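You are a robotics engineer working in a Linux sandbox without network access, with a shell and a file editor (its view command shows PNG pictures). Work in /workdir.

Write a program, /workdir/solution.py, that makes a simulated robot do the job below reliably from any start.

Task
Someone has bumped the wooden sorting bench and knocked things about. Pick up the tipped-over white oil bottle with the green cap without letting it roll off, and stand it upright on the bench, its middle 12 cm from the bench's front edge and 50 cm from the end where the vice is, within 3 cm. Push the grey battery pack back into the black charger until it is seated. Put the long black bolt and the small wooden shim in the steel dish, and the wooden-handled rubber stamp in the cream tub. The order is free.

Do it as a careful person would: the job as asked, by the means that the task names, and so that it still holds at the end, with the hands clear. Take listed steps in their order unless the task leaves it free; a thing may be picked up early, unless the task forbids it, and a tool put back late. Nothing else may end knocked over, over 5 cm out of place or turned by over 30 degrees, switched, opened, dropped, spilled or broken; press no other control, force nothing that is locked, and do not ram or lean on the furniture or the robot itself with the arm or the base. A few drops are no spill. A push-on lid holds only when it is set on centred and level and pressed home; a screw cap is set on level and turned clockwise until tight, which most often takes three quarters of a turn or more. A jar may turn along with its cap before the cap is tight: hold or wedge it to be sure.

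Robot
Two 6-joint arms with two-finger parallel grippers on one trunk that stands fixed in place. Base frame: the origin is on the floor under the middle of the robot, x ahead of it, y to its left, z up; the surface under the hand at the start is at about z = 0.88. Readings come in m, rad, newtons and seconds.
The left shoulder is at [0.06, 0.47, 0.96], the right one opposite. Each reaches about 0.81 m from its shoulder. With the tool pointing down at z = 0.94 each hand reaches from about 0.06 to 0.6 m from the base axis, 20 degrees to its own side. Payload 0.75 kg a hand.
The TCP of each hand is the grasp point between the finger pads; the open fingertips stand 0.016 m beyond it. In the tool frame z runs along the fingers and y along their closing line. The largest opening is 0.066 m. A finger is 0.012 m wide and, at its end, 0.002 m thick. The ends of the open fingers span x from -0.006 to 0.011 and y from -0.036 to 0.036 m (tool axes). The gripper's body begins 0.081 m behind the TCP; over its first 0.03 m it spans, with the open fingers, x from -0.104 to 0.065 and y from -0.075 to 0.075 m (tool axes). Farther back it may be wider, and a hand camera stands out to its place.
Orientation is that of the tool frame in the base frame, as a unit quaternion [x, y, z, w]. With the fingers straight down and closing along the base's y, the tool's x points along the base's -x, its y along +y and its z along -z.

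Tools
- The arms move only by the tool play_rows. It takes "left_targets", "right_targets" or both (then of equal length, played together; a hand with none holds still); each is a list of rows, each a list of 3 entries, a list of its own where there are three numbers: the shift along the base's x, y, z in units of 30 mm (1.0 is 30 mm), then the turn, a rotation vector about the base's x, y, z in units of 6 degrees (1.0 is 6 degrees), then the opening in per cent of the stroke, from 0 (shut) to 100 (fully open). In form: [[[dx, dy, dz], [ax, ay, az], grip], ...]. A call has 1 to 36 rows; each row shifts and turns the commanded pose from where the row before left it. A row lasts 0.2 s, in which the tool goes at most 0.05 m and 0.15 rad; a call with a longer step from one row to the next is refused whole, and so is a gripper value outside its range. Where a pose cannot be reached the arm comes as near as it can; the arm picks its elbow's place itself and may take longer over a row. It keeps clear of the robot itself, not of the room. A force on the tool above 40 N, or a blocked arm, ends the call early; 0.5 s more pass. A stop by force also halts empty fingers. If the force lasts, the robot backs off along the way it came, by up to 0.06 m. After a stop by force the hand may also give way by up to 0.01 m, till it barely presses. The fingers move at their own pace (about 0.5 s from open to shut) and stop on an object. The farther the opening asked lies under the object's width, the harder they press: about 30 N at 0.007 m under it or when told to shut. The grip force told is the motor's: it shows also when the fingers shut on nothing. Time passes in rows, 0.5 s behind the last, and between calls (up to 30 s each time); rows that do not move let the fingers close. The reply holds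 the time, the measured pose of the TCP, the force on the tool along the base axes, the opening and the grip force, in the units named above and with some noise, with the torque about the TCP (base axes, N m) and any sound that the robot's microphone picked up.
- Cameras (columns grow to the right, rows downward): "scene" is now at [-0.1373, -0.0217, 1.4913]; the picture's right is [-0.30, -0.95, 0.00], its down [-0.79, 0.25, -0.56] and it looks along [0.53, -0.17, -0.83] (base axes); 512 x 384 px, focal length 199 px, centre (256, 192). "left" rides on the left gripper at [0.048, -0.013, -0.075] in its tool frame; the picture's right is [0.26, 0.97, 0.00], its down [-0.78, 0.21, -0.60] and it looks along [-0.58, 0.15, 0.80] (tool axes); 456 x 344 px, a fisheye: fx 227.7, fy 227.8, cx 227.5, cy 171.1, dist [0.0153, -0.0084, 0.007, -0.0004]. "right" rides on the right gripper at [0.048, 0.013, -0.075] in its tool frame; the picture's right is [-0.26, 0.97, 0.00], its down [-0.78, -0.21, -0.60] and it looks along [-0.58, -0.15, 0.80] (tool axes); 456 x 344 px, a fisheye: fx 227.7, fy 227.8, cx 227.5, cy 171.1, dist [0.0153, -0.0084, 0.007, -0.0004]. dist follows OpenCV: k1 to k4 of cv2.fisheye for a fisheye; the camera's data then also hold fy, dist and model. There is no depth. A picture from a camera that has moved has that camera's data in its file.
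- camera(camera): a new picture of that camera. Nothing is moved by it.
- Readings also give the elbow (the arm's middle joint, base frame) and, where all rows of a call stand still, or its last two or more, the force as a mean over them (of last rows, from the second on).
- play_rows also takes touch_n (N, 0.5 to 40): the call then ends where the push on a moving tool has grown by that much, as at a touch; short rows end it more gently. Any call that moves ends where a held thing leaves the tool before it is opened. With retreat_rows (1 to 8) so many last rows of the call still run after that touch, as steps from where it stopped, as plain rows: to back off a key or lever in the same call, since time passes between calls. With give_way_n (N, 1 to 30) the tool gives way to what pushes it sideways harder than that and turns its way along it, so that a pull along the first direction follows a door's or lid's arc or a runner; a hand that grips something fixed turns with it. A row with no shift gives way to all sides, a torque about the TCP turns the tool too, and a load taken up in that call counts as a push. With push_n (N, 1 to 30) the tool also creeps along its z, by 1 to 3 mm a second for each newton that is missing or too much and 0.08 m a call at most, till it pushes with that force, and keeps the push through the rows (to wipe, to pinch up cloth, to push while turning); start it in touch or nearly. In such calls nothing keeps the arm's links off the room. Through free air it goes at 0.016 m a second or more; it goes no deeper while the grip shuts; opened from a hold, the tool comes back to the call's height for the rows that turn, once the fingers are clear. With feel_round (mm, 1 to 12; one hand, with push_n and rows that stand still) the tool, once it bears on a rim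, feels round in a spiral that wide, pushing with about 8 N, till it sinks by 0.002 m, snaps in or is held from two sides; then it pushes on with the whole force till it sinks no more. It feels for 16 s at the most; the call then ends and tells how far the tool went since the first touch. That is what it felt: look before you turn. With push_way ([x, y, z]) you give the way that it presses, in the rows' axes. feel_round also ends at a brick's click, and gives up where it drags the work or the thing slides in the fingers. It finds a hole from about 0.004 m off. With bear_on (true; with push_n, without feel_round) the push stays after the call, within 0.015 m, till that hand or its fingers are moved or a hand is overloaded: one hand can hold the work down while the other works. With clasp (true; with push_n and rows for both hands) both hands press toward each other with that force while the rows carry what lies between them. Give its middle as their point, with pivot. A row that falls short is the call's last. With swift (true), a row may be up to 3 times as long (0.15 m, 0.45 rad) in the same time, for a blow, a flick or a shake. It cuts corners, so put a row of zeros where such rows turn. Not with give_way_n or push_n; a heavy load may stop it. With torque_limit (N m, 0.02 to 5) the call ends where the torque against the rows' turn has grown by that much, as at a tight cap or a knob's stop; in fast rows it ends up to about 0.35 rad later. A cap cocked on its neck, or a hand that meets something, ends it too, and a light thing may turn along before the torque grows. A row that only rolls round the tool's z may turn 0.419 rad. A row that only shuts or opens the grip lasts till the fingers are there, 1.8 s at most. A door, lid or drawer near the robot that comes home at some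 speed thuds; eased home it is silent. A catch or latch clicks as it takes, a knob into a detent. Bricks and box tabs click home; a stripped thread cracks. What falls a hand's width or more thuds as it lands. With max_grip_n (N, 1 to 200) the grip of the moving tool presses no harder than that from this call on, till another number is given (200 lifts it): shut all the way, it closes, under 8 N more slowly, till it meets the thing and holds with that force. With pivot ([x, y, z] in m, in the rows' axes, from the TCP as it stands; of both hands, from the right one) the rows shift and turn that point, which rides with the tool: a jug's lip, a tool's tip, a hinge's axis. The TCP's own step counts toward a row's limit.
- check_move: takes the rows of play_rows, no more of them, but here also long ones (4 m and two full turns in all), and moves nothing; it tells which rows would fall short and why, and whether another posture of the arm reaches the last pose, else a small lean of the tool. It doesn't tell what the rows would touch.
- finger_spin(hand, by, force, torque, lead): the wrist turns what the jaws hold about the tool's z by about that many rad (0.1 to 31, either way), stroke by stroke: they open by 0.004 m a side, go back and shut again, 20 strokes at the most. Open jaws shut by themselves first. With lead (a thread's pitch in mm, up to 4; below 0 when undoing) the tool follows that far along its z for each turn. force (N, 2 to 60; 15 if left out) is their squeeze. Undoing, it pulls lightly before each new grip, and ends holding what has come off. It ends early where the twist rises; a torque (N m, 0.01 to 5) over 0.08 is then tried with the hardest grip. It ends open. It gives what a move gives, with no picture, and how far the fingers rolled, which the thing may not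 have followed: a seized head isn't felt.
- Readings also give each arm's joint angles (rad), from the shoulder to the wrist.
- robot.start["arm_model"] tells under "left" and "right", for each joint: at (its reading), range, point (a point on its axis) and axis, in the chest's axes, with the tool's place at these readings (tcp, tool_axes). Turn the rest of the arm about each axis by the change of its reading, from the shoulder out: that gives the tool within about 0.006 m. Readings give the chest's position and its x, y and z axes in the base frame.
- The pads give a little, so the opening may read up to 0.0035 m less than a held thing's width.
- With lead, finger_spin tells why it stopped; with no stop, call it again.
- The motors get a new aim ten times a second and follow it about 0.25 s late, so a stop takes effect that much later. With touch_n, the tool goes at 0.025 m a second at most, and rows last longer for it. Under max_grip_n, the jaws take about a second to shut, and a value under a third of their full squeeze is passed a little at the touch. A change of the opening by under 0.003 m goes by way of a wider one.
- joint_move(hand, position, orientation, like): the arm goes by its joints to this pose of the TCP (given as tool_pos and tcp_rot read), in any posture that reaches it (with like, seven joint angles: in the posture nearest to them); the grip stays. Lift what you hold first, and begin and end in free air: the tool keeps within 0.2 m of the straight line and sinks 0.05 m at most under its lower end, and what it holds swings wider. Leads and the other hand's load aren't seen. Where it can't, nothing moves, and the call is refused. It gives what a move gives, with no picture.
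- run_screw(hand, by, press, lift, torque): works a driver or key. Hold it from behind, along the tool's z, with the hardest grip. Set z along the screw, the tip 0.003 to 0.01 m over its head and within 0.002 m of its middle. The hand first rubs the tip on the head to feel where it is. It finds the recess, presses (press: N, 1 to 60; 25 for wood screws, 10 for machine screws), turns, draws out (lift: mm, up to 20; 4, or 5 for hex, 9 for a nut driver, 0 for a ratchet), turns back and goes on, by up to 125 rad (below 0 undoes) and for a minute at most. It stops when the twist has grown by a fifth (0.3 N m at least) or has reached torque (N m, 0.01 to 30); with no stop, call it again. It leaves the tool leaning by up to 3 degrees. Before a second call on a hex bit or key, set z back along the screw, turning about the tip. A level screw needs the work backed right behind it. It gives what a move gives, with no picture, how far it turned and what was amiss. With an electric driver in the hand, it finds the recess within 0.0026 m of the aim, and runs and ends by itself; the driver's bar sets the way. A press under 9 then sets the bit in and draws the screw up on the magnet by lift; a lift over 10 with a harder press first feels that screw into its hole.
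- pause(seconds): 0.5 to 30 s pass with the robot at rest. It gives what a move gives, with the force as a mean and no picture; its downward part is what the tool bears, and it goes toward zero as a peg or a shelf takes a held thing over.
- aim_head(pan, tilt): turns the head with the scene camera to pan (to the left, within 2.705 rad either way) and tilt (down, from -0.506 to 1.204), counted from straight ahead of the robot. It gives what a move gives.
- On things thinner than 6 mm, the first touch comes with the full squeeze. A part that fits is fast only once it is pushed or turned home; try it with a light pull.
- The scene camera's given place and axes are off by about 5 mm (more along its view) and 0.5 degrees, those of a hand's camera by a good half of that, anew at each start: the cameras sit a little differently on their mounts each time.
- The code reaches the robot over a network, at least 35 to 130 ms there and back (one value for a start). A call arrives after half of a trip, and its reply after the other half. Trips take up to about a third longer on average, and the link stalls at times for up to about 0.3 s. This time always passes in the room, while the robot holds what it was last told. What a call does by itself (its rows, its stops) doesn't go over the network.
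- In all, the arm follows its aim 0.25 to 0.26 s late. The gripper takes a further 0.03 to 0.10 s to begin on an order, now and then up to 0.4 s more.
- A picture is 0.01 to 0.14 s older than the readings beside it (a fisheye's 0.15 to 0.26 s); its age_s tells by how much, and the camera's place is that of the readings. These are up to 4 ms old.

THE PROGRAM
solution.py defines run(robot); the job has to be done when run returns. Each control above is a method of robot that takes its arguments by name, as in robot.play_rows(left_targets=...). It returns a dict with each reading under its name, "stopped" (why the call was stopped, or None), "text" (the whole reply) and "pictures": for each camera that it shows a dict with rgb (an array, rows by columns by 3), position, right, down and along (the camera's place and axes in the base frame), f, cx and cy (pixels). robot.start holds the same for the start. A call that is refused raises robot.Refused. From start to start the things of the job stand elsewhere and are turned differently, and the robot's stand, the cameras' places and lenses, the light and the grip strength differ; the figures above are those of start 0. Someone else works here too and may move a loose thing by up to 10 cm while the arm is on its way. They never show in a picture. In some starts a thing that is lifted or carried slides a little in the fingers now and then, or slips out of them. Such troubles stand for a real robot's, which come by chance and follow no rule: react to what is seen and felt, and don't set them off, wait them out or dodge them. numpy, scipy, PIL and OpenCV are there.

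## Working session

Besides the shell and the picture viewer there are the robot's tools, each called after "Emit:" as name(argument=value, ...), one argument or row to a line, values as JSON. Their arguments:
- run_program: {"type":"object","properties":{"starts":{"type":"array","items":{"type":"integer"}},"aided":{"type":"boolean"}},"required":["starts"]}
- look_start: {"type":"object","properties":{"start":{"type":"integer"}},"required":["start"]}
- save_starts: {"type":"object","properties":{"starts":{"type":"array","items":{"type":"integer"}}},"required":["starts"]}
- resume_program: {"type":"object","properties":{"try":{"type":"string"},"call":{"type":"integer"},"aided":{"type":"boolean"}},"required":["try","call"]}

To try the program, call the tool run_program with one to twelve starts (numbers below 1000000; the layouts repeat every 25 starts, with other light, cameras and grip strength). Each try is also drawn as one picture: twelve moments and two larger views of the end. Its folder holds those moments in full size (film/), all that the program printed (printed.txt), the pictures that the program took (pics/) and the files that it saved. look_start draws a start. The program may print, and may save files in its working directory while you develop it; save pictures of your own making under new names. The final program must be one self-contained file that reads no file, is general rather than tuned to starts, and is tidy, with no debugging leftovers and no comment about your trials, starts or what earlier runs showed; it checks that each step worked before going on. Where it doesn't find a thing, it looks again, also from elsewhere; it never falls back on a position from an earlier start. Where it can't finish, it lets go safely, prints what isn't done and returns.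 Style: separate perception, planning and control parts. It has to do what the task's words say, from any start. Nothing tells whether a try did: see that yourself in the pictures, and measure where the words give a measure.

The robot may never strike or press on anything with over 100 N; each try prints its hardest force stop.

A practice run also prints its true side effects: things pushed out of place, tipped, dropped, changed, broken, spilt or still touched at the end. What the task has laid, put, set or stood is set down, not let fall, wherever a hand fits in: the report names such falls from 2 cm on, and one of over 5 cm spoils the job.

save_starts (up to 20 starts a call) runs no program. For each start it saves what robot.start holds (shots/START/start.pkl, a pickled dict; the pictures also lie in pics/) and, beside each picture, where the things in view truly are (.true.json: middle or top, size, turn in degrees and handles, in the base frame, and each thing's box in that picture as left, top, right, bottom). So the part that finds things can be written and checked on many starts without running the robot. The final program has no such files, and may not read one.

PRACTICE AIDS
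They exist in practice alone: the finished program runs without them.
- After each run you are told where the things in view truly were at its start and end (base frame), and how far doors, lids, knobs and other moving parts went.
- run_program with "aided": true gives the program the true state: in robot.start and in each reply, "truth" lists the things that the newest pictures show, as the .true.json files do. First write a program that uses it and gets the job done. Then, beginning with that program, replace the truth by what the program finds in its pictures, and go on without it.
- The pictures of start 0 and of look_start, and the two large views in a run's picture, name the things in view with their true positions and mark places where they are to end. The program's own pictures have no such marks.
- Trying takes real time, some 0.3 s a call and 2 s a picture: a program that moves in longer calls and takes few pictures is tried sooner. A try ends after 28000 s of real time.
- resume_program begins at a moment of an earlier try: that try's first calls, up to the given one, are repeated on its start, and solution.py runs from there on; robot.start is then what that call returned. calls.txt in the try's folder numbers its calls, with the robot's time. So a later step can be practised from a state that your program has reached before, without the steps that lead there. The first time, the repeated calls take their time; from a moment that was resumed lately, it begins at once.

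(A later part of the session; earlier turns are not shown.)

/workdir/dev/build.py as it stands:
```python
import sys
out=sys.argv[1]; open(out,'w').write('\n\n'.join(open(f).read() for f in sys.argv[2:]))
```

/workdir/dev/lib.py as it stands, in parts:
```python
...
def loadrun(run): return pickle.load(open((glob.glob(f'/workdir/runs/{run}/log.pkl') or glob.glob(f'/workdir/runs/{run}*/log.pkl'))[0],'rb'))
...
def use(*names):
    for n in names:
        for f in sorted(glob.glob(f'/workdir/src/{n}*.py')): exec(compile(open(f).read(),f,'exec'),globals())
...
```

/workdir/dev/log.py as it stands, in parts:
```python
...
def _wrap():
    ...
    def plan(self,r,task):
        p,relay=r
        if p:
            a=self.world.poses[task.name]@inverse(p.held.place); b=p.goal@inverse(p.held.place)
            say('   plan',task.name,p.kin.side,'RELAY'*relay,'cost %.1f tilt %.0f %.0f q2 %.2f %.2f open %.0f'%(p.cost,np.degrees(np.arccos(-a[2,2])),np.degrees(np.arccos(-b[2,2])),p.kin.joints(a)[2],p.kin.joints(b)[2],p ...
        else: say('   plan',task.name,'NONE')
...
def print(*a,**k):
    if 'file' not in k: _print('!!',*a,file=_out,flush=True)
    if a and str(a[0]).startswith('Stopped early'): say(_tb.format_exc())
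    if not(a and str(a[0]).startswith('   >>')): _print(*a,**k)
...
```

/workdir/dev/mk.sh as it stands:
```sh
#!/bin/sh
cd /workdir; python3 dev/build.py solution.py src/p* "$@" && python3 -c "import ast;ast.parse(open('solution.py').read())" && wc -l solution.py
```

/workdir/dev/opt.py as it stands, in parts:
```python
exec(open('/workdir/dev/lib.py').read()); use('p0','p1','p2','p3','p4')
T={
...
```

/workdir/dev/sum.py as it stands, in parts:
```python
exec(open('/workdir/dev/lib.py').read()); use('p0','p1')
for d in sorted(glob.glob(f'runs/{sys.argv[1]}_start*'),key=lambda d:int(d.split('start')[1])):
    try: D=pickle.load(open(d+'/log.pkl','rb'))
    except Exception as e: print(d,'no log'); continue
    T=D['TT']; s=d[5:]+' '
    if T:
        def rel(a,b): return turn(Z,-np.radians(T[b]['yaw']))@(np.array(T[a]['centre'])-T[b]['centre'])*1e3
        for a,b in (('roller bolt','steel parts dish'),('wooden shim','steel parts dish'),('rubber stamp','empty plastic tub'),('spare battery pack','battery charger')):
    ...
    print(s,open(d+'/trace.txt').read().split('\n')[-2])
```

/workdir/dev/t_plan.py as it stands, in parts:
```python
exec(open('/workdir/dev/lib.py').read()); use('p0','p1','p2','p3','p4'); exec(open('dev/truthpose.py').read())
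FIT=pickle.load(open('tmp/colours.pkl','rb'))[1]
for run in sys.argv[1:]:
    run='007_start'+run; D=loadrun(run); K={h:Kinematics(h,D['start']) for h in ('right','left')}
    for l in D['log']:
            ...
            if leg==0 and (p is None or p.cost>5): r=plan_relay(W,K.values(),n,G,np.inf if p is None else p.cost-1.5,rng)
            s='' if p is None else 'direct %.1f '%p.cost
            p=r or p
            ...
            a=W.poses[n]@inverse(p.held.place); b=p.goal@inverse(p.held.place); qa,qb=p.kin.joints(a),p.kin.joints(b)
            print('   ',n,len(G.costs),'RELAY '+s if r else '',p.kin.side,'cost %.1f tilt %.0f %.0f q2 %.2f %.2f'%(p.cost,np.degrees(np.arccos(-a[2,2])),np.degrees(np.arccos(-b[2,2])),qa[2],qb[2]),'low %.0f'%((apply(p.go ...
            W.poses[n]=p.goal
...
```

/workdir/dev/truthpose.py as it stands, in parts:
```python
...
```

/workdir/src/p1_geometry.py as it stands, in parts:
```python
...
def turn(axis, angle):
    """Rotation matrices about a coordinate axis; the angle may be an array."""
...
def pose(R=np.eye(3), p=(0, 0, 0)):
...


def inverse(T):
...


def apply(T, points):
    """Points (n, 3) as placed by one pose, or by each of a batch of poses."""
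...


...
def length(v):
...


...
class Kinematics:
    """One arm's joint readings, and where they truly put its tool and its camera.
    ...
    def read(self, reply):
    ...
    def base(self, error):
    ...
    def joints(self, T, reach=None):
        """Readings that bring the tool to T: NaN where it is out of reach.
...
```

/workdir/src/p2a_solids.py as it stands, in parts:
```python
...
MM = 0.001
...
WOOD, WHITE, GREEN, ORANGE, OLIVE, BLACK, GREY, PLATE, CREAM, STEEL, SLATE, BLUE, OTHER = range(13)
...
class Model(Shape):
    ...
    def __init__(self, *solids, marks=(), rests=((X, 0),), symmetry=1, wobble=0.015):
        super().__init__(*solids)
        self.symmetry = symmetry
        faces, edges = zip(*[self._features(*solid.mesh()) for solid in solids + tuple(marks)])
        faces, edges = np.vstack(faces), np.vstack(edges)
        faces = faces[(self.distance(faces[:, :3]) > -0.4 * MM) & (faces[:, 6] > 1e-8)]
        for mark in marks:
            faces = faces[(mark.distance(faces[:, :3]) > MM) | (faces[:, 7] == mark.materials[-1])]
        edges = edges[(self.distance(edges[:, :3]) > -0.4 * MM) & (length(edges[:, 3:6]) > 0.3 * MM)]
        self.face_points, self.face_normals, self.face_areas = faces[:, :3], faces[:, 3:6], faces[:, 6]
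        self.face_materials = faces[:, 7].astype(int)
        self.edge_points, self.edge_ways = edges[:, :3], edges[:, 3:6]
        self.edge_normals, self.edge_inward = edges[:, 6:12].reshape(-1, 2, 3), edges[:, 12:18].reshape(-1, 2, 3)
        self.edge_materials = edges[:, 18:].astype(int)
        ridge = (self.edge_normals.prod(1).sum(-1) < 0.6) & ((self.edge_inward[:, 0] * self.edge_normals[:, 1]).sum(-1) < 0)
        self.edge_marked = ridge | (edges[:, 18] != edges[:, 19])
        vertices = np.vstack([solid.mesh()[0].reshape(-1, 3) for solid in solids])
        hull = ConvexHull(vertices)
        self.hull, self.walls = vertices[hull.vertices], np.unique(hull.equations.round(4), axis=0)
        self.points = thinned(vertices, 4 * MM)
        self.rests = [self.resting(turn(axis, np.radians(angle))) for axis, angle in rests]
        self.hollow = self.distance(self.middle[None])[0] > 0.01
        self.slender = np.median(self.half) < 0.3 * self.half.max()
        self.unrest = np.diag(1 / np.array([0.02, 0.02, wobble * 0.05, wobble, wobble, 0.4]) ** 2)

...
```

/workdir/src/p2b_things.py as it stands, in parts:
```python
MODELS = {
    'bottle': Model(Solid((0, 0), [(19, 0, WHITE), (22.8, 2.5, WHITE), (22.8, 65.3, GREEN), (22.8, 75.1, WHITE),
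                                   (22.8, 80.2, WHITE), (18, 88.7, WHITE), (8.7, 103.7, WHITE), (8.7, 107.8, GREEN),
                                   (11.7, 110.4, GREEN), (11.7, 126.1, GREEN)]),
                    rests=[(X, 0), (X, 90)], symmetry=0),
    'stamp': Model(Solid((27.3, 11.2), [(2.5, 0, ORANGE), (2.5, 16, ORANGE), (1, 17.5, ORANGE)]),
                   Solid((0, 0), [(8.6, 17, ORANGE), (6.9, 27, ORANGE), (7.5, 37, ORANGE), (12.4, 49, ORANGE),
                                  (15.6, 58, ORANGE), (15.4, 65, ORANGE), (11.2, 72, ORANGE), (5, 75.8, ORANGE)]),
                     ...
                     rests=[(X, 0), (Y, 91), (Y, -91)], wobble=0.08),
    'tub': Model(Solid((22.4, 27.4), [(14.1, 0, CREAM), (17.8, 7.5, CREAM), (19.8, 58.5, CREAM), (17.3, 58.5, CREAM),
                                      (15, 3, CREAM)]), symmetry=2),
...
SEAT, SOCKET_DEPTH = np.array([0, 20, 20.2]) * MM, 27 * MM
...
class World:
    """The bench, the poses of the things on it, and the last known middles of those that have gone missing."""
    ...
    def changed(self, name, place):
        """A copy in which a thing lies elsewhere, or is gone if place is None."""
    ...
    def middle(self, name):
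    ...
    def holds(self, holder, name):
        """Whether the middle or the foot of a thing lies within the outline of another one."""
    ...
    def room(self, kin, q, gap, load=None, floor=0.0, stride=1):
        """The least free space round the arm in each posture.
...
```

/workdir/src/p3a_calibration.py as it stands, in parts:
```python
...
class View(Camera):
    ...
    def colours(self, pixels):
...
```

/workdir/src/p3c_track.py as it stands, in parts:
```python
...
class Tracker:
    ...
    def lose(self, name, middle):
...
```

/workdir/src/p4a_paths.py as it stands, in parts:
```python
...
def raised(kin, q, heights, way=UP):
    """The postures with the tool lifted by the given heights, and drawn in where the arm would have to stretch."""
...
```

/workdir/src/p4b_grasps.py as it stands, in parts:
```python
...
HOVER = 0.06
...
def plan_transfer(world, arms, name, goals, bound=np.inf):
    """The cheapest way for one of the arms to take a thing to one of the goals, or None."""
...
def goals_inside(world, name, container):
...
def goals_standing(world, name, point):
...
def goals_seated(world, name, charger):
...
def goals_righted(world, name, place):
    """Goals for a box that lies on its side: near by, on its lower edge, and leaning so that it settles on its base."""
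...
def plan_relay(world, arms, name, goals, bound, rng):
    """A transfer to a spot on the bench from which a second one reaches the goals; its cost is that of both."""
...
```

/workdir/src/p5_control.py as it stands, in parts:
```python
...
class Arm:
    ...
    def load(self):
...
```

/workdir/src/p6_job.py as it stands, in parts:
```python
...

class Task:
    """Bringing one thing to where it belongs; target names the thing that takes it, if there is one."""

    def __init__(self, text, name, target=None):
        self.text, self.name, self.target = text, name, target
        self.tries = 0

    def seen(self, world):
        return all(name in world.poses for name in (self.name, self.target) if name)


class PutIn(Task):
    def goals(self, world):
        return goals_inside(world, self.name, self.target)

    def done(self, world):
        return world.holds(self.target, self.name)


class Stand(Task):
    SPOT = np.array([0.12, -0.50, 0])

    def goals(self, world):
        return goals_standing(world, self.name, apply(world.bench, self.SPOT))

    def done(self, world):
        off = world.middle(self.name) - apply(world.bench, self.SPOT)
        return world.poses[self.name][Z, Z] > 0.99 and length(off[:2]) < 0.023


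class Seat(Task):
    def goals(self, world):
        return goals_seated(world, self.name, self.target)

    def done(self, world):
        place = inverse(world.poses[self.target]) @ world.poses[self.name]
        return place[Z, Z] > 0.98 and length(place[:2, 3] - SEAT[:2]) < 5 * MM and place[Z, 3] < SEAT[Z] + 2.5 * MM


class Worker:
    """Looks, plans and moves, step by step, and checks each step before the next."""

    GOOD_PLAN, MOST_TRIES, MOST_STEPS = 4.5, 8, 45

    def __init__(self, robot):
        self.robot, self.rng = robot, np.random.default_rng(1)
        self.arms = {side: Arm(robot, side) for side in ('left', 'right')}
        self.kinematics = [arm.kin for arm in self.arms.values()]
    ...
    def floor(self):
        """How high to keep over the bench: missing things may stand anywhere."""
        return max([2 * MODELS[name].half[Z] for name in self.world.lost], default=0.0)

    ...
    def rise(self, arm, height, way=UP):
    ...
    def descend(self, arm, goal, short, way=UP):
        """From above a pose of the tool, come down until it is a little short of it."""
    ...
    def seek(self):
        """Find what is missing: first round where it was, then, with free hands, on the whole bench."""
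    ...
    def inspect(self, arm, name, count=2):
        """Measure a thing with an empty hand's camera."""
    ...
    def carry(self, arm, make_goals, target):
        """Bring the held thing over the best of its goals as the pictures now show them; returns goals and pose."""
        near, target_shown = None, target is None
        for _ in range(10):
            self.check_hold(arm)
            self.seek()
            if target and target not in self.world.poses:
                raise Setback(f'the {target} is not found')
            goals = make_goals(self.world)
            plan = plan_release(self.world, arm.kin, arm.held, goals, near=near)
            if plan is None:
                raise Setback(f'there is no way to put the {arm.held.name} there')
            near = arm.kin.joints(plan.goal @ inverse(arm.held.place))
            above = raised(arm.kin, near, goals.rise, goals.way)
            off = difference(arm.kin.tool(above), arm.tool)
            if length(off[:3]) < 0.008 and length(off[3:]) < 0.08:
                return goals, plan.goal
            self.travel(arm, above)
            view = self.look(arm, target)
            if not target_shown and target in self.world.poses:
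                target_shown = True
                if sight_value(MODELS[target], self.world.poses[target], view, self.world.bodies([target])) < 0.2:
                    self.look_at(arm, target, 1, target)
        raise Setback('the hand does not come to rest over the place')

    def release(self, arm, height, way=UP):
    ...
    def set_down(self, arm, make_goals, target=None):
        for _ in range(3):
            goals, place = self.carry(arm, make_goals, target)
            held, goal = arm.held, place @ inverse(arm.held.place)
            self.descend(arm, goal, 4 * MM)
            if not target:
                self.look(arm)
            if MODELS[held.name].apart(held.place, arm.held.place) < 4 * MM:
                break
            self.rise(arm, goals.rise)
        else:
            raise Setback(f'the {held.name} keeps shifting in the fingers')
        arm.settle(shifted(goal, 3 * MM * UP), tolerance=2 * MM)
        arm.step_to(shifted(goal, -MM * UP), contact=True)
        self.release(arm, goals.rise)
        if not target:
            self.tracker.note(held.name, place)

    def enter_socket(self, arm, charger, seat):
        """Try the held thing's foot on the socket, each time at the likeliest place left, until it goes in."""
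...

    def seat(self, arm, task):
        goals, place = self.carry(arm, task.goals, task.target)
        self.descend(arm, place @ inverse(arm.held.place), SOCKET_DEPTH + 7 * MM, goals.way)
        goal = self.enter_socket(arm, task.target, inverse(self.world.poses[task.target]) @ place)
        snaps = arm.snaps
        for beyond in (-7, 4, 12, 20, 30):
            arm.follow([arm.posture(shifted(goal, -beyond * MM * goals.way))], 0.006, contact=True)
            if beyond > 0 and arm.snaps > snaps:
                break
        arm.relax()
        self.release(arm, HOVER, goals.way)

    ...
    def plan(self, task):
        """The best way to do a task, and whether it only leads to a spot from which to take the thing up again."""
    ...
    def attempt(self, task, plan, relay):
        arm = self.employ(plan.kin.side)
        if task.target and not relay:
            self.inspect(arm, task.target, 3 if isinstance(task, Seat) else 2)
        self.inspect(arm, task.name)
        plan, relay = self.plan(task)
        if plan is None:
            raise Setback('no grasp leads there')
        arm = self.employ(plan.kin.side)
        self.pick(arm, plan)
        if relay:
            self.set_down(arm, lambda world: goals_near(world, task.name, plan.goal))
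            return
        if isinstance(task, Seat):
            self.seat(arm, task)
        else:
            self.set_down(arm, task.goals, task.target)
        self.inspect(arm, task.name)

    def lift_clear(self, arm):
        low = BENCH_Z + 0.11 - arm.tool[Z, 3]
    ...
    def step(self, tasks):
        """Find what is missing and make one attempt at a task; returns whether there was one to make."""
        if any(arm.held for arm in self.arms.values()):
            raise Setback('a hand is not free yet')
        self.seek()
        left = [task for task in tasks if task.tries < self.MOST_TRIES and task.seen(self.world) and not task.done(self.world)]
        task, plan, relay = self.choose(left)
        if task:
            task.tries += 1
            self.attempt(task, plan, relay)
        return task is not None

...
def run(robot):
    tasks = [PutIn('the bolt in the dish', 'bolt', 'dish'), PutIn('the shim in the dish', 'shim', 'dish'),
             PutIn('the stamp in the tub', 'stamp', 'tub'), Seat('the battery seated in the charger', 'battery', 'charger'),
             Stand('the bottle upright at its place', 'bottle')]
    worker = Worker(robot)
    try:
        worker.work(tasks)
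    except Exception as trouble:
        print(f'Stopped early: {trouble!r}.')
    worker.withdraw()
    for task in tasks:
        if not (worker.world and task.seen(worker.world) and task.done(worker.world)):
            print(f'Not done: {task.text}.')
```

```bash
cd /workdir; cat tmp/opt_stamp.txt | tail -3; cat tmp/m_stamp.py 2>/dev/null; grep -n "stamp" -A6 dev/opt.py | head -40; python3 - <<'E'
import re
p='src/p6_job.py'; s=open(p).read()
old=s[s.index('class Task:'):s.index('class Worker:')]
new='''class Task:
    """Bringing one thing to where it belongs; target names the thing that takes it, if there is one."""

    LOOKS_AT_TARGET = 2

    def __init__(self, text, name, target=None):
        self.text, self.name, self.target = text, name, target
        self.tries = 0

    def ready(self, world):
        return all(name in world.poses for name in (self.name, self.target) if name)

    def finish(self, worker, arm):
        """Go on from where the arm holds the thing."""
        worker.set_down(arm, self.goals, self.target)


class PutIn(Task):
    def goals(self, world):
        return goals_inside(world, self.name, self.target)

    def done(self, world):
        return world.holds(self.target, self.name)


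class Stand(Task):
    SPOT = np.array([0.12, -0.50, 0])

    def goals(self, world):
        return goals_standing(world, self.name, apply(world.bench, self.SPOT))

    def done(self, world):
        off = world.middle(self.name) - apply(world.bench, self.SPOT)
        return world.poses[self.name][Z, Z] > 0.99 and length(off[:2]) < 0.023


class SetRight(Task):
    """Putting a box that lies on its side back on its base."""

    place = None

    def goals(self, world):
        self.place = world.poses.get(self.name, self.place)
        return goals_righted(world, self.name, self.place)

    def finish(self, worker, arm):
        super().finish(worker, arm)
        worker.tracker.lose(self.name, worker.world.middle(self.name))
        worker.seek()

    def done(self, world):
        return world.poses[self.name][Z, Z] > 0.9


class Seat(Task):
    LOOKS_AT_TARGET = 3

    def ready(self, world):
        return super().ready(world) and world.poses[self.target][Z, Z] > 0.9

    def goals(self, world):
        return goals_seated(world, self.name, self.target)

    def finish(self, worker, arm):
        worker.seat(arm, self.goals, self.target)

    def done(self, world):
        place = inverse(world.poses[self.target]) @ world.poses[self.name]
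        return place[Z, Z] > 0.98 and length(place[:2, 3] - SEAT[:2]) < 5 * MM and place[Z, 3] < SEAT[Z] + 2.5 * MM


'''
s=s.replace(old,new)
s=s.replace("max([2 * MODELS[name].half[Z] for name in self.world.lost]","max([MODELS[name].tallest for name in self.world.lost]")
s=s.replace("above = raised(arm.kin, near, goals.rise, goals.way)","above = raised(arm.kin, near, goals.rise, goals.way(plan.goal))")
s=s.replace("""            held, goal = arm.held, place @ inverse(arm.held.place)
            self.descend(arm, goal, 4 * MM)""","""            held, goal, way = arm.held, place @ inverse(arm.held.place), goals.way(place)
            self.descend(arm, goal, 4 * MM, way)""")
s=s.replace("""            self.rise(arm, goals.rise)
        else:""","""            self.rise(arm, goals.rise, way)
        else:""")
s=s.replace("self.release(arm, goals.rise)","self.release(arm, goals.rise, way)")
s=s.replace("""    def seat(self, arm, task):
        goals, place = self.carry(arm, task.goals, task.target)
        self.descend(arm, place @ inverse(arm.held.place), SOCKET_DEPTH + 7 * MM, goals.way)
        goal = self.enter_socket(arm, task.target, inverse(self.world.poses[task.target]) @ place)
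""","""    def seat(self, arm, make_goals, charger):
        goals, place = self.carry(arm, make_goals, charger)
        way = goals.way(place)
        self.descend(arm, place @ inverse(arm.held.place), SOCKET_DEPTH + 7 * MM, way)
        goal = self.enter_socket(arm, charger, inverse(self.world.poses[charger]) @ place)
""")
s=s.replace("-beyond * MM * goals.way))","-beyond * MM * way))").replace("self.release(arm, HOVER, goals.way)","self.release(arm, HOVER, way)")
s=s.replace("3 if isinstance(task, Seat) else 2)","task.LOOKS_AT_TARGET)")
s=s.replace("""            return
        if isinstance(task, Seat):
            self.seat(arm, task)
        else:
            self.set_down(arm, task.goals, task.target)
        self.inspect(arm, task.name)
""","""        else:
            task.finish(self, arm)
            if task.name in self.world.poses:
                self.inspect(arm, task.name)
""")
s=s.replace("task.seen(","task.ready(")
s=s.replace("""PutIn('the stamp in the tub', 'stamp', 'tub'), Seat('the battery seated in the charger', 'battery', 'charger'),
             Stand('the bottle upright at its place', 'bottle')]""","""PutIn('the stamp in the tub', 'stamp', 'tub'), SetRight('the charger on its base', 'charger'),
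             Seat('the battery seated in the charger', 'battery', 'charger'), Stand('the bottle upright at its place', 'bottle')]""")
open(p,'w').write(s)
p='src/p2a_solids.py'; s=open(p).read()
s=s.replace("        self.hollow = ","        self.tallest = max(apply(rest, self.hull)[:, Z].max() for rest in self.rests)\n        self.hollow = ")
open(p,'w').write(s)
p='src/p2b_things.py'; s=open(p).read()
s=s.replace("[(14.1, 0, CREAM), (17.8, 7.5, CREAM), (19.8, 58.5, CREAM), (17.3, 58.5, CREAM),","[(15.7, 0, CREAM), (18.8, 5.9, CREAM), (18.8, 58.5, CREAM), (17.3, 58.5, CREAM),")
open(p,'w').write(s)
E
cat > dev/t_right.py <<'E'
exec(open('/workdir/dev/lib.py').read()); use('p0','p1','p2','p3','p4'); exec(open('dev/truthpose.py').read())
FIT=pickle.load(open('tmp/colours.pkl','rb'))[1]
for run in sys.argv[1:]:
    run='007_start'+run; D=loadrun(run); K={h:Kinematics(h,D['start']) for h in ('right','left')}
    for l in D['log']:
        if l['kind']=='pic': K[l['side']].error=l['error']
    W=World(D['bench']); W.poses=dict(FIT[run]); rng=np.random.default_rng(0); print(run, W.poses['charger'].round(3))
    for n,g in (('charger',lambda:goals_righted(W,'charger',W.poses['charger'])),('battery',lambda:goals_seated(W,'battery','charger'))):
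        for leg in range(2):
            t=time.time(); G=g(); p=plan_transfer(W,K.values(),n,G); t1=time.time()-t; r=None
            if leg==0 and n!='charger' and (p is None or p.cost>5): r=plan_relay(W,K.values(),n,G,np.inf if p is None else p.cost-1.5,rng)
            s='' if p is None else 'direct %.1f '%p.cost
            p=r or p
            if p is None: print('   ',n,'NONE',len(G.costs),'%.1f'%(time.time()-t)); break
            a=W.poses[n]@inverse(p.held.place); b=p.goal@inverse(p.held.place); qa,qb=p.kin.joints(a),p.kin.joints(b)
            print('   ',n,len(G.costs),'RELAY '+s if r else '',p.kin.side,'cost %.1f tilt %.0f %.0f q2 %.2f %.2f'%(p.cost,np.degrees(np.arccos(-a[2,2])),np.degrees(np.arccos(-b[2,2])),qa[2],qb[2]),'low %.0f'%((apply(p.goal,MODELS[n].hull)[:,2].min()-.88)*1e3),'room %.0f %.0f'%(1e3*W.room(p.kin,qa,p.opening,floor=-.06)[0],1e3*W.changed(n,None).room(p.kin,qb,p.held.width+.012,floor=-.06)[0]),'t %.1f %.1f'%(t1,time.time()-t),flush=True)
            print(p.goal.round(3), 'moved', (apply(p.goal,MODELS[n].middle)-W.middle(n)).round(3))
            W.poses[n]=p.goal
            if n=='charger':
                h=np.arctan2(p.goal[1,1],p.goal[0,1])-np.pi/2; W.poses[n]=pose(turn(Z,h),[*p.goal[:2,3],.88])
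            if not r: break
E
python3 dev/t_right.py 4 10
```

```text
0.6 0.692 [28.3, 11.2, 16.0, 1.0, 17.5, 8.6, 7.9, 7.5, 12.4, 15.6, 15.4, 11.2, 4.0, 75.8]
0.6 0.692 [28.3, 11.2, 16.0, 1.0, 17.5, 8.6, 7.9, 7.5, 12.4, 15.6, 15.4, 11.2, 4.0, 75.8]
0.3 0.692 [28.3, 11.2, 16.0, 1.0, 17.5, 8.6, 7.9, 7.5, 12.4, 15.6, 15.4, 11.2, 4.0, 75.8]
MODELS['stamp']=Model(Solid((28.3,11.2),[(2.5,0,ORANGE),(2.5,16.0,ORANGE),(1.0,17.5,ORANGE)]),
 Solid((0,0),[(8.6,17,ORANGE),(7.9,27,ORANGE),(7.5,37,ORANGE),(12.4,49,ORANGE),(15.6,58,ORANGE),(15.4,65,ORANGE),(11.2,72,ORANGE),(4.0,75.8,ORANGE)]),
 rests=[(X,0),(X,88),(Y,108)],symmetry=2)8:'stamp':("""Model(Solid(({0},{1}),[(2.5,0,ORANGE),(2.5,{2},ORANGE),({3},{4},ORANGE)]),
9- Solid((0,0),[({5},17,ORANGE),({6},27,ORANGE),({7},37,ORANGE),({8},49,ORANGE),({9},58,ORANGE),({10},65,ORANGE),({11},72,ORANGE),({12},{13},ORANGE)]),
10- rests=[(X,0),(X,88),(Y,108)],symmetry=2)""",[27.3,11.2,16,1,17.5,8.6,6.9,7.5,12.4,15.6,15.4,11.2,5,75.8]),
11-}
12-name=sys.argv[1]; text,p=T[name]; p=np.array(p,float); m0=MODELS[name]; data=[]; rng=np.random.default_rng(0)
13-for run in sorted(glob.glob('runs/014_start*')):
14-    D=loadrun(run[5:]); P=[l for l in D['log'] if l['kind']=='pic' and name in l.get('poses',{}) and not l['held0']]
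007_start4 [[ 0.   -0.89  0.46  0.66]
 [ 0.    0.46  0.89 -0.42]
 [-1.    0.    0.    0.92]
 [ 0.    0.    0.    1.  ]]
    charger 570  right cost 2.0 tilt 25 58 q2 0.88 1.48 low 1 room 9 8 t 1.1 1.1
[[ 0.21 -0.97  0.15  0.66]
 [ 0.78  0.26  0.57 -0.36]
 [-0.59  0.    0.81  0.9 ]
 [ 0.    0.    0.    1.  ]] moved [-0.    0.05  0.  ]
    battery 2  right cost 1.0 tilt 20 20 q2 1.62 0.98 low 20 room 8 6 t 0.2 0.3
[[-0.26  0.97  0.    0.64]
 [-0.97 -0.26  0.   -0.36]
 [ 0.    0.    1.    0.9 ]
 [ 0.    0.    0.    1.  ]] moved [ 0.35 -0.28  0.02]
007_start10 [[ 0.01 -0.87  0.49  0.68]
 [ 0.01  0.49  0.87 -0.35]
 [-1.   -0.    0.02  0.92]
 [ 0.    0.    0.    1.  ]]
    charger 1223  right cost 2.3 tilt 35 57 q2 0.85 1.40 low 1 room 9 17 t 1.0 1.0
[[ 0.19 -0.97  0.17  0.7 ]
 [ 0.72  0.26  0.65 -0.29]
 [-0.67  0.    0.74  0.91]
 [ 0.    0.    0.    1.  ]] moved [0.02 0.06 0.  ]
    battery 2  right cost 1.3 tilt 35 35 q2 1.43 0.90 low 20 room 8 7 t 0.1 0.1
[[-0.26  0.97  0.    0.68]
 [-0.97 -0.26  0.   -0.28]
 [ 0.    0.    1.    0.9 ]
 [ 0.    0.    0.    1.  ]] moved [ 0.34 -0.27  0.02]
```

```bash
cd /workdir; sed -i "s/Solid((27.3, 11.2), \[(2.5, 0, ORANGE)/Solid((28, 11.2), [(2.5, 0, ORANGE)/; s/(6.9, 27, ORANGE)/(7.6, 27, ORANGE)/" src/p2b_things.py; dev/mk.sh dev/log.py
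```

```text
2329 solution.py
```

Emit:
run_program(
  starts=[4,10,6,8,9,12],
  aided=true,
)

```text
start 4: the program ran to its end; ended at 462 s after 202 calls; force stops 0; side effects: charger was pushed out of place; picture: runs/015_start4/film.png
truly, at the start (base frame, m): battery charger middle [0.67, -0.393, 0.92], turned 67.0 degrees; roller bolt middle [0.382, -0.055, 0.884], turned -90.0 degrees; steel parts dish middle [0.535, -0.092, 0.901], turned -20.0 degrees; wooden shim middle [0.316, -0.174, 0.89], turned -115.0 degrees; silicone oil bottle middle [0.344, -0.437, 0.902], turned 2.0 degrees; side bench top top [0.538, -0.52, 0.88], turned -90.0 degrees; rubber stamp middle [0.35, -0.319, 0.919], turned -90.0 degrees; empty plastic tub middle [0.321, 0.048, 0.91], turned 152.0 degrees; lid middle [0.344, -0.494, 0.902], turned 2.0 degrees; vice jaw middle [0.233, 0.22, 0.95], slid to -0.0 (shut 0.0, open 0.08); spare battery pack middle [0.29, -0.07, 0.907], turned -90.0 degrees; vice screw bar middle [0.158, 0.22, 0.926], turned to -0.0 degrees (shut 0.0, open 200.0); parts scale middle [0.549, -0.502, 0.889], turned -91.0 degrees; battery charger cord middle [0.659, -0.282, 0.916]
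truly, at the end (base frame, m): battery charger middle [0.661, -0.353, 0.919], turned 94.0 degrees; roller bolt middle [0.513, -0.092, 0.899], turned 160.0 degrees; steel parts dish middle [0.535, -0.092, 0.901], turned -20.0 degrees; wooden shim middle [0.54, -0.092, 0.904], turned 75.0 degrees; silicone oil bottle middle [0.349, -0.152, 0.941], turned 165.0 degrees; side bench top top [0.538, -0.52, 0.88], turned -90.0 degrees; rubber stamp middle [0.32, 0.049, 0.923], turned -28.0 degrees; empty plastic tub middle [0.321, 0.048, 0.91], turned 152.0 degrees; ink pad middle [0.31, -0.68, 0.888], turned -90.0 degrees; motor test switch middle [0.43, -0.8, 0.951], turned to 0.0 degrees (shut 0.0, open 60.0); parts scale tare button middle [0.462, -0.555, 0.899], slid to -0.0 (shut 0.0, open 0.002)
truly, parts that move: vice jaw slides from 0 (shut) to 80 (open) mm: -0 at the start, -0 to -0 on the way, -0 at the end; vice screw bar turns from 0 (shut) to 200 (open) degrees: -0 at the start, -0 to -0 on the way, -0 at the end; motor test switch turns from 0 (shut) to 60 (open) degrees: 0 at the start, 0 to 0 on the way, 0 at the end; second left small parts cabinet drawer slides from 0 (shut) to 125 (open) mm: 0 at the start, 0 to 0 on the way, 0 at the end; second second small parts cabinet drawer slides from 0 (shut) to 125 (open) mm: 0 at the start, 0 to 0 on the way, 0 at the end; top left small parts cabinet drawer slides from 0 (shut) to 125 (open) mm: 0 at the start, 0 to 0 on the way, 0 at the end; top second small parts cabinet drawer slides from 0 (shut) to 125 (open) mm: 0 at the start, 0 to 0 on the way, 0 at the end; third left small parts cabinet drawer slides from 0 (shut) to 125 (open) mm: 0 at the start, 0 to 0 on the way, 0 at the end
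Not done: the charger on its base.
Not done: the battery seated in the charger.

start 10: the program ran to its end; ended at 748 s after 319 calls; force stops 0; side effects: charger was pushed out of place; picture: runs/015_start10/film.png
truly, at the start (base frame, m): battery charger middle [0.688, -0.333, 0.92], turned 63.0 degrees; roller bolt middle [0.432, -0.005, 0.884], turned -90.0 degrees; steel parts dish middle [0.655, -0.061, 0.901], turned -48.0 degrees; wooden shim middle [0.352, -0.108, 0.89], turned -28.0 degrees; silicone oil bottle middle [0.394, -0.387, 0.902], turned 2.0 degrees; side bench top top [0.588, -0.47, 0.88], turned -90.0 degrees; rubber stamp middle [0.4, -0.27, 0.919], turned -90.0 degrees; empty plastic tub middle [0.501, 0.111, 0.91], turned 87.0 degrees; vice jaw middle [0.283, 0.27, 0.95], slid to -0.0 (shut 0.0, open 0.08); lid middle [0.394, -0.444, 0.902], turned 2.0 degrees; vice screw bar middle [0.208, 0.27, 0.926], turned to -0.0 degrees (shut 0.0, open 200.0); spare battery pack middle [0.34, -0.02, 0.907], turned -90.0 degrees; parts scale middle [0.599, -0.451, 0.889], turned -90.0 degrees; ink pad middle [0.36, -0.63, 0.888], turned -90.0 degrees
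truly, at the end (base frame, m): battery charger middle [0.698, -0.305, 0.916], turned 81.0 degrees; roller bolt middle [0.644, -0.049, 0.899], turned 142.0 degrees; steel parts dish middle [0.655, -0.061, 0.901], turned -48.0 degrees; wooden shim middle [0.658, -0.067, 0.9], turned -158.0 degrees; silicone oil bottle middle [0.401, -0.103, 0.941], turned 89.0 degrees; side bench top top [0.588, -0.47, 0.88], turned -90.0 degrees; rubber stamp middle [0.499, 0.166, 0.923], turned 60.0 degrees; empty plastic tub middle [0.497, 0.166, 0.91], turned 85.0 degrees; ink pad middle [0.36, -0.63, 0.888], turned -90.0 degrees; motor test switch middle [0.48, -0.75, 0.951], turned to 0.0 degrees (shut 0.0, open 60.0); parts scale tare button middle [0.513, -0.505, 0.899], slid to -0.0 (shut 0.0, open 0.002); vice jaw middle [0.283, 0.27, 0.95], slid to -0.0 (shut 0.0, open 0.08)
truly, parts that move: vice jaw slides from 0 (shut) to 80 (open) mm: -0 at the start, -0 to -0 on the way, -0 at the end; vice screw bar turns from 0 (shut) to 200 (open) degrees: -0 at the start, -0 to -0 on the way, -0 at the end; motor test switch turns from 0 (shut) to 60 (open) degrees: 0 at the start, 0 to 0 on the way, 0 at the end; second left small parts cabinet drawer slides from 0 (shut) to 125 (open) mm: 0 at the start, 0 to 0 on the way, 0 at the end; top left small parts cabinet drawer slides from 0 (shut) to 125 (open) mm: 0 at the start, 0 to 0 on the way, 0 at the end; second second small parts cabinet drawer slides from 0 (shut) to 125 (open) mm: 0 at the start, 0 to 0 on the way, 0 at the end; top second small parts cabinet drawer slides from 0 (shut) to 125 (open) mm: 0 at the start, 0 to 0 on the way, 0 at the end; top right small parts cabinet drawer slides from 0 (shut) to 125 (open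) mm: 0 at the start, 0 to 0 on the way, 0 at the end
Starting the step afresh: the tub is not where it was.
Starting the step afresh: the shim has moved.

start 6: the program ran to its end; ended at 978 s after 377 calls; force stops 0; side effects: none; picture: runs/015_start6/film.png
truly, at the start (base frame, m): battery charger middle [0.694, -0.198, 0.904], turned -166.0 degrees; roller bolt middle [0.482, 0.045, 0.884], turned -90.0 degrees; steel parts dish middle [0.645, -0.015, 0.901], turned -159.0 degrees; wooden shim middle [0.448, -0.115, 0.89], turned 12.0 degrees; silicone oil bottle middle [0.444, -0.337, 0.902], turned 2.0 degrees; side bench top top [0.638, -0.42, 0.88], turned -90.0 degrees; rubber stamp middle [0.45, -0.22, 0.919], turned -90.0 degrees; empty plastic tub middle [0.47, 0.179, 0.91], turned 122.0 degrees; spare battery pack middle [0.39, 0.03, 0.907], turned -90.0 degrees; vice jaw middle [0.333, 0.32, 0.95], slid to -0.0 (shut 0.0, open 0.08); vice screw bar middle [0.258, 0.32, 0.926], turned to -0.0 degrees (shut 0.0, open 200.0); lid middle [0.444, -0.394, 0.902], turned 2.0 degrees
truly, at the end (base frame, m): battery charger middle [0.695, -0.198, 0.904], turned -166.0 degrees; roller bolt middle [0.632, -0.026, 0.898], turned 147.0 degrees; steel parts dish middle [0.645, -0.015, 0.901], turned -159.0 degrees; wooden shim middle [0.643, -0.02, 0.911], turned 30.0 degrees; silicone oil bottle middle [0.449, -0.053, 0.941], turned 0.0 degrees; side bench top top [0.638, -0.42, 0.88], turned -90.0 degrees; rubber stamp middle [0.471, 0.18, 0.923], turned -134.0 degrees; empty plastic tub middle [0.47, 0.179, 0.91], turned 122.0 degrees; ink pad middle [0.41, -0.58, 0.888], turned -90.0 degrees; motor test switch middle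 [0.53, -0.7, 0.951], turned to 0.0 degrees (shut 0.0, open 60.0); vice screw bar middle [0.258, 0.32, 0.926], turned to -0.0 degrees (shut 0.0, open 200.0); vice jaw middle [0.333, 0.32, 0.95], slid to -0.0 (shut 0.0, open 0.08)
truly, parts that move: vice jaw slides from 0 (shut) to 80 (open) mm: -0 at the start, -0 to -0 on the way, -0 at the end; vice screw bar turns from 0 (shut) to 200 (open) degrees: -0 at the start, -0 to -0 on the way, -0 at the end; motor test switch turns from 0 (shut) to 60 (open) degrees: 0 at the start, 0 to 0 on the way, 0 at the end; top left small parts cabinet drawer slides from 0 (shut) to 125 (open) mm: 0 at the start, 0 to 0 on the way, 0 at the end; second left small parts cabinet drawer slides from 0 (shut) to 125 (open) mm: 0 at the start, 0 to 0 on the way, 0 at the end; top second small parts cabinet drawer slides from 0 (shut) to 125 (open) mm: 0 at the start, 0 to 0 on the way, 0 at the end; second second small parts cabinet drawer slides from 0 (shut) to 125 (open) mm: 0 at the start, 0 to 0 on the way, 0 at the end; left side bench drawer slides from 0 (shut) to 385 (open) mm: 0 at the start, 0 to 0 on the way, 0 at the end
Starting the step afresh: the stamp is not where it was.
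Starting the step afresh: the stamp is not where it was.
Starting the step afresh: the stamp is not where it was.
Starting the step afresh: the stamp is not where it was.
Starting the step afresh: the stamp is not where it was.

start 8: the program ran to its end; ended at 552 s after 259 calls; force stops 0; side effects: none; picture: runs/015_start8/film.png
truly, at the start (base frame, m): battery charger middle [0.681, -0.219, 0.904], turned 180.0 degrees; roller bolt middle [0.432, -0.005, 0.884], turned -90.0 degrees; steel parts dish middle [0.54, -0.03, 0.901], turned -90.0 degrees; wooden shim middle [0.35, -0.183, 0.89], turned -168.0 degrees; silicone oil bottle middle [0.394, -0.387, 0.902], turned 2.0 degrees; side bench top top [0.588, -0.47, 0.88], turned -90.0 degrees; rubber stamp middle [0.4, -0.269, 0.919], turned -90.0 degrees; empty plastic tub middle [0.386, 0.097, 0.91], turned 15.0 degrees; vice jaw middle [0.283, 0.27, 0.95], slid to -0.0 (shut 0.0, open 0.08); spare battery pack middle [0.34, -0.02, 0.907], turned -90.0 degrees; vice screw bar middle [0.208, 0.27, 0.926], turned to -0.0 degrees (shut 0.0, open 200.0); lid middle [0.394, -0.444, 0.902], turned 2.0 degrees
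truly, at the end (base frame, m): battery charger middle [0.68, -0.219, 0.904], turned -180.0 degrees; roller bolt middle [0.541, -0.046, 0.899], turned 141.0 degrees; steel parts dish middle [0.54, -0.03, 0.901], turned -90.0 degrees; wooden shim middle [0.525, -0.023, 0.904], turned 64.0 degrees; silicone oil bottle middle [0.4, -0.098, 0.941], turned 104.0 degrees; side bench top top [0.588, -0.47, 0.88], turned -90.0 degrees; rubber stamp middle [0.385, 0.09, 0.923], turned 133.0 degrees; empty plastic tub middle [0.386, 0.09, 0.91], turned 18.0 degrees; ink pad middle [0.36, -0.63, 0.888], turned -90.0 degrees; motor test switch middle [0.48, -0.75, 0.951], turned to 0.0 degrees (shut 0.0, open 60.0); parts scale tare button middle [0.514, -0.505, 0.899], slid to -0.0 (shut 0.0, open 0.002)
truly, parts that move: vice jaw slides from 0 (shut) to 80 (open) mm: -0 at the start, -0 to -0 on the way, -0 at the end; vice screw bar turns from 0 (shut) to 200 (open) degrees: -0 at the start, -0 to -0 on the way, -0 at the end; motor test switch turns from 0 (shut) to 60 (open) degrees: 0 at the start, 0 to 0 on the way, 0 at the end; second left small parts cabinet drawer slides from 0 (shut) to 125 (open) mm: 0 at the start, 0 to 0 on the way, 0 at the end; top left small parts cabinet drawer slides from 0 (shut) to 125 (open) mm: 0 at the start, 0 to 0 on the way, 0 at the end; second second small parts cabinet drawer slides from 0 (shut) to 125 (open) mm: 0 at the start, 0 to 0 on the way, 0 at the end; top second small parts cabinet drawer slides from 0 (shut) to 125 (open) mm: 0 at the start, 0 to 0 on the way, 0 at the end; top right small parts cabinet drawer slides from 0 (shut) to 125 (open) mm: 0 at the start, 0 to 0 on the way, 0 at the end

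start 9: the program ran to its end; ended at 557 s after 248 calls; force stops 0; side effects: none; picture: runs/015_start9/film.png
truly, at the start (base frame, m): battery charger middle [0.617, -0.087, 0.904], turned -87.0 degrees; roller bolt middle [0.482, 0.145, 0.884], turned -90.0 degrees; steel parts dish middle [0.681, 0.095, 0.901], turned -130.0 degrees; wooden shim middle [0.386, -0.038, 0.89], turned 166.0 degrees; silicone oil bottle middle [0.444, -0.237, 0.902], turned 2.0 degrees; side bench top top [0.638, -0.32, 0.88], turned -90.0 degrees; rubber stamp middle [0.45, -0.12, 0.919], turned -90.0 degrees; empty plastic tub middle [0.51, 0.274, 0.91], turned -155.0 degrees; spare battery pack middle [0.39, 0.13, 0.907], turned -90.0 degrees; motor test switch middle [0.53, -0.6, 0.951], turned to 0.0 degrees (shut 0.0, open 60.0); ink pad middle [0.41, -0.48, 0.888], turned -90.0 degrees; vice jaw middle [0.333, 0.42, 0.95], slid to -0.0 (shut 0.0, open 0.08); vice screw bar middle [0.258, 0.42, 0.926], turned to -0.0 degrees (shut 0.0, open 200.0); yellow flywheel guard middle [0.621, -0.816, 0.97], turned to -0.0 degrees (shut 0.0, open 100.0); motor flywheel middle [0.645, -0.775, 0.95], turned to 0.0 degrees (shut 0.0, open 360.0)
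truly, at the end (base frame, m): battery charger middle [0.616, -0.087, 0.904], turned -86.0 degrees; roller bolt middle [0.685, 0.092, 0.898], turned 60.0 degrees; steel parts dish middle [0.681, 0.095, 0.901], turned -130.0 degrees; wooden shim middle [0.677, 0.095, 0.911], turned 132.0 degrees; silicone oil bottle middle [0.449, 0.048, 0.941], turned 104.0 degrees; side bench top top [0.638, -0.32, 0.88], turned -90.0 degrees; rubber stamp middle [0.503, 0.278, 0.923], turned -33.0 degrees; empty plastic tub middle [0.509, 0.276, 0.91], turned -156.0 degrees; vice screw bar middle [0.258, 0.42, 0.926], turned to -0.0 degrees (shut 0.0, open 200.0); vice jaw middle [0.333, 0.42, 0.95], slid to -0.0 (shut 0.0, open 0.08); ink pad middle [0.41, -0.48, 0.888], turned -90.0 degrees; motor test switch middle [0.53, -0.6, 0.951], turned to 0.0 degrees (shut 0.0, open 60.0)
truly, parts that move: motor test switch turns from 0 (shut) to 60 (open) degrees: 0 at the start, 0 to 0 on the way, 0 at the end; vice jaw slides from 0 (shut) to 80 (open) mm: -0 at the start, -0 to -0 on the way, -0 at the end; vice screw bar turns from 0 (shut) to 200 (open) degrees: -0 at the start, -0 to -0 on the way, -0 at the end; yellow flywheel guard turns from 0 (shut) to 100 (open) degrees: -0 at the start, -0 to -0 on the way, -0 at the end; motor flywheel turns from 0 (shut) to 360 (open) degrees: 0 at the start, 0 to 0 on the way, 0 at the end; second left small parts cabinet drawer slides from 0 (shut) to 125 (open) mm: 0 at the start, 0 to 0 on the way, 0 at the end; top left small parts cabinet drawer slides from 0 (shut) to 125 (open) mm: 0 at the start, 0 to 0 on the way, 0 at the end; third left small parts cabinet drawer slides from 0 (shut) to 125 (open) mm: 0 at the start, 0 to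 0 on the way, 0 at the end

start 12: the program ran to its end; ended at 517 s after 232 calls; force stops 0; side effects: none; picture: runs/015_start12/film.png
truly, at the start (base frame, m): battery charger middle [0.646, -0.237, 0.904], turned 59.0 degrees; roller bolt middle [0.432, -0.005, 0.884], turned -90.0 degrees; steel parts dish middle [0.624, -0.054, 0.901], turned -67.0 degrees; wooden shim middle [0.343, -0.147, 0.89], turned -46.0 degrees; silicone oil bottle middle [0.394, -0.387, 0.902], turned 2.0 degrees; side bench top top [0.588, -0.47, 0.88], turned -90.0 degrees; rubber stamp middle [0.4, -0.269, 0.919], turned -90.0 degrees; empty plastic tub middle [0.493, 0.127, 0.91], turned -102.0 degrees; vice jaw middle [0.283, 0.27, 0.95], slid to -0.0 (shut 0.0, open 0.08); ink pad middle [0.36, -0.63, 0.888], turned -90.0 degrees; vice screw bar middle [0.208, 0.27, 0.926], turned to -0.0 degrees (shut 0.0, open 200.0); motor test switch middle [0.48, -0.75, 0.951], turned to 0.0 degrees (shut 0.0, open 60.0)
truly, at the end (base frame, m): battery charger middle [0.646, -0.239, 0.904], turned 59.0 degrees; roller bolt middle [0.635, -0.042, 0.898], turned -34.0 degrees; steel parts dish middle [0.624, -0.054, 0.901], turned -67.0 degrees; wooden shim middle [0.624, -0.051, 0.911], turned 45.0 degrees; silicone oil bottle middle [0.398, -0.1, 0.941], turned 89.0 degrees; side bench top top [0.588, -0.47, 0.88], turned -90.0 degrees; rubber stamp middle [0.495, 0.124, 0.923], turned -179.0 degrees; empty plastic tub middle [0.493, 0.127, 0.91], turned -102.0 degrees; ink pad middle [0.36, -0.63, 0.888], turned -90.0 degrees; motor test switch middle [0.48, -0.75, 0.951], turned to 0.0 degrees (shut 0.0, open 60.0); parts scale tare button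 middle [0.514, -0.505, 0.899], slid to -0.0 (shut 0.0, open 0.002); vice jaw middle [0.283, 0.27, 0.95], slid to -0.0 (shut 0.0, open 0.08); vice screw bar middle [0.208, 0.27, 0.926], turned to -0.0 degrees (shut 0.0, open 200.0)
truly, parts that move: vice jaw slides from 0 (shut) to 80 (open) mm: -0 at the start, -0 to -0 on the way, -0 at the end; vice screw bar turns from 0 (shut) to 200 (open) degrees: -0 at the start, -0 to -0 on the way, -0 at the end; motor test switch turns from 0 (shut) to 60 (open) degrees: 0 at the start, 0 to 0 on the way, 0 at the end; second left small parts cabinet drawer slides from 0 (shut) to 125 (open) mm: 0 at the start, 0 to 0 on the way, 0 at the end; top left small parts cabinet drawer slides from 0 (shut) to 125 (open) mm: 0 at the start, 0 to 0 on the way, 0 at the end; second second small parts cabinet drawer slides from 0 (shut) to 125 (open) mm: 0 at the start, 0 to 0 on the way, 0 at the end; top second small parts cabinet drawer slides from 0 (shut) to 125 (open) mm: 0 at the start, 0 to 0 on the way, 0 at the end; top right small parts cabinet drawer slides from 0 (shut) to 125 (open) mm: 0 at the start, 0 to 0 on the way, 0 at the end
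```

```bash
cd /workdir; python3 dev/sum.py 015; grep -n "charger\|!!\|<" runs/015_start4/trace.txt | cut -c1-220 | tail -50
```

```text
015_start4 bolt [-21  -8  -2] t86 | shim [5 2 3] t0 | stam [ 1  0 13] t0 | batt [308 350 -12] t0 | bottle [-1 -2 61] t0 calls 202 pics 74 real 890 t 462.4
015_start6 bolt [16  6 -3] t87 | shim [ 4  4 10] t7 | stam [ 0 -1 13] t0 | batt [ 1 19 23] t0 | bottle [-1 -3 61] t0 calls 377 pics 137 real 1810 t 977.8
015_start8 bolt [16  1 -2] t86 | shim [ -7 -15   3] t63 | stam [-1  0 13] t0 | batt [ 0 20 23] t0 | bottle [ 0  2 61] t0 calls 259 pics 78 real 1074 t 552.4
015_start9 bolt [ 0  5 -3] t86 | shim [ 3 -3 10] t4 | stam [ 5 -4 13] t0 | batt [ 0 20 23] t0 | bottle [-1 -2 61] t0 calls 248 pics 83 real 1028 t 556.8
015_start10 bolt [-16   0  -2] t86 | shim [ 6 -2 -1] t90 | stam [ 0 -2 13] t0 | batt [-8 20 22] t20 | bottle [ 1 -3 61] t0 calls 319 pics 111 real 1438 t 747.7
015_start12 bolt [-7 15 -3] t86 | shim [-3  1 10] t7 | stam [ 3  3 13] t0 | batt [ 0 20 23] t0 | bottle [-2  0 61] t0 calls 232 pics 77 real 1004 t 516.9
2:   search 20 True {'bottle': ([0.344, -0.441, 0.902], 0.78), 'stamp': ([0.351, -0.322, 0.919], 0.75), 'shim': ([0.317, -0.177, 0.89], 0.76), 'bolt': ([0.383, -0.058, 0.884], 0.83), 'battery': ([0.291, -0.073, 0.906], 0
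81:   plan charger right  cost 3.6 tilt 40 59 q2 1.29 0.93 open 66
82:[137 t=307] inspect charger right
85:   confirm charger 2.8 mm score 0.67
87:   plan charger right  cost 3.6 tilt 40 59 q2 1.27 0.93 open 66
89:   look #53 corr [-0.7 -0.5  0.2 -0.6 -1.7 -2.5] charger 2.8 (0.79)
90:   look #54 corr [-0.1 -0.3  0.3 -1.1 -0.1 -2. ] charger 0.7 (0.65)
91:   held charger score 0.62  gap 47.6
94:   held charger score 0.81 ('SLID', [5.7, 0.6, 0.6, 1.2, 232.1, 3.6]) gap 47.6
96:   held charger score 0.70  gap 47.6
98:   held charger score 0.78  gap 47.6
105:   search 4 False {'charger': ([0.66, -0.357, 0.92], 0.71)}
106:[172 t=384] inspect charger right
109:   confirm charger 0.5 mm score 0.71
111:   plan charger NONE
136:   plan charger NONE
138:!! Not done: the charger on its base.
139:!! Not done: the battery seated in the charger.
```

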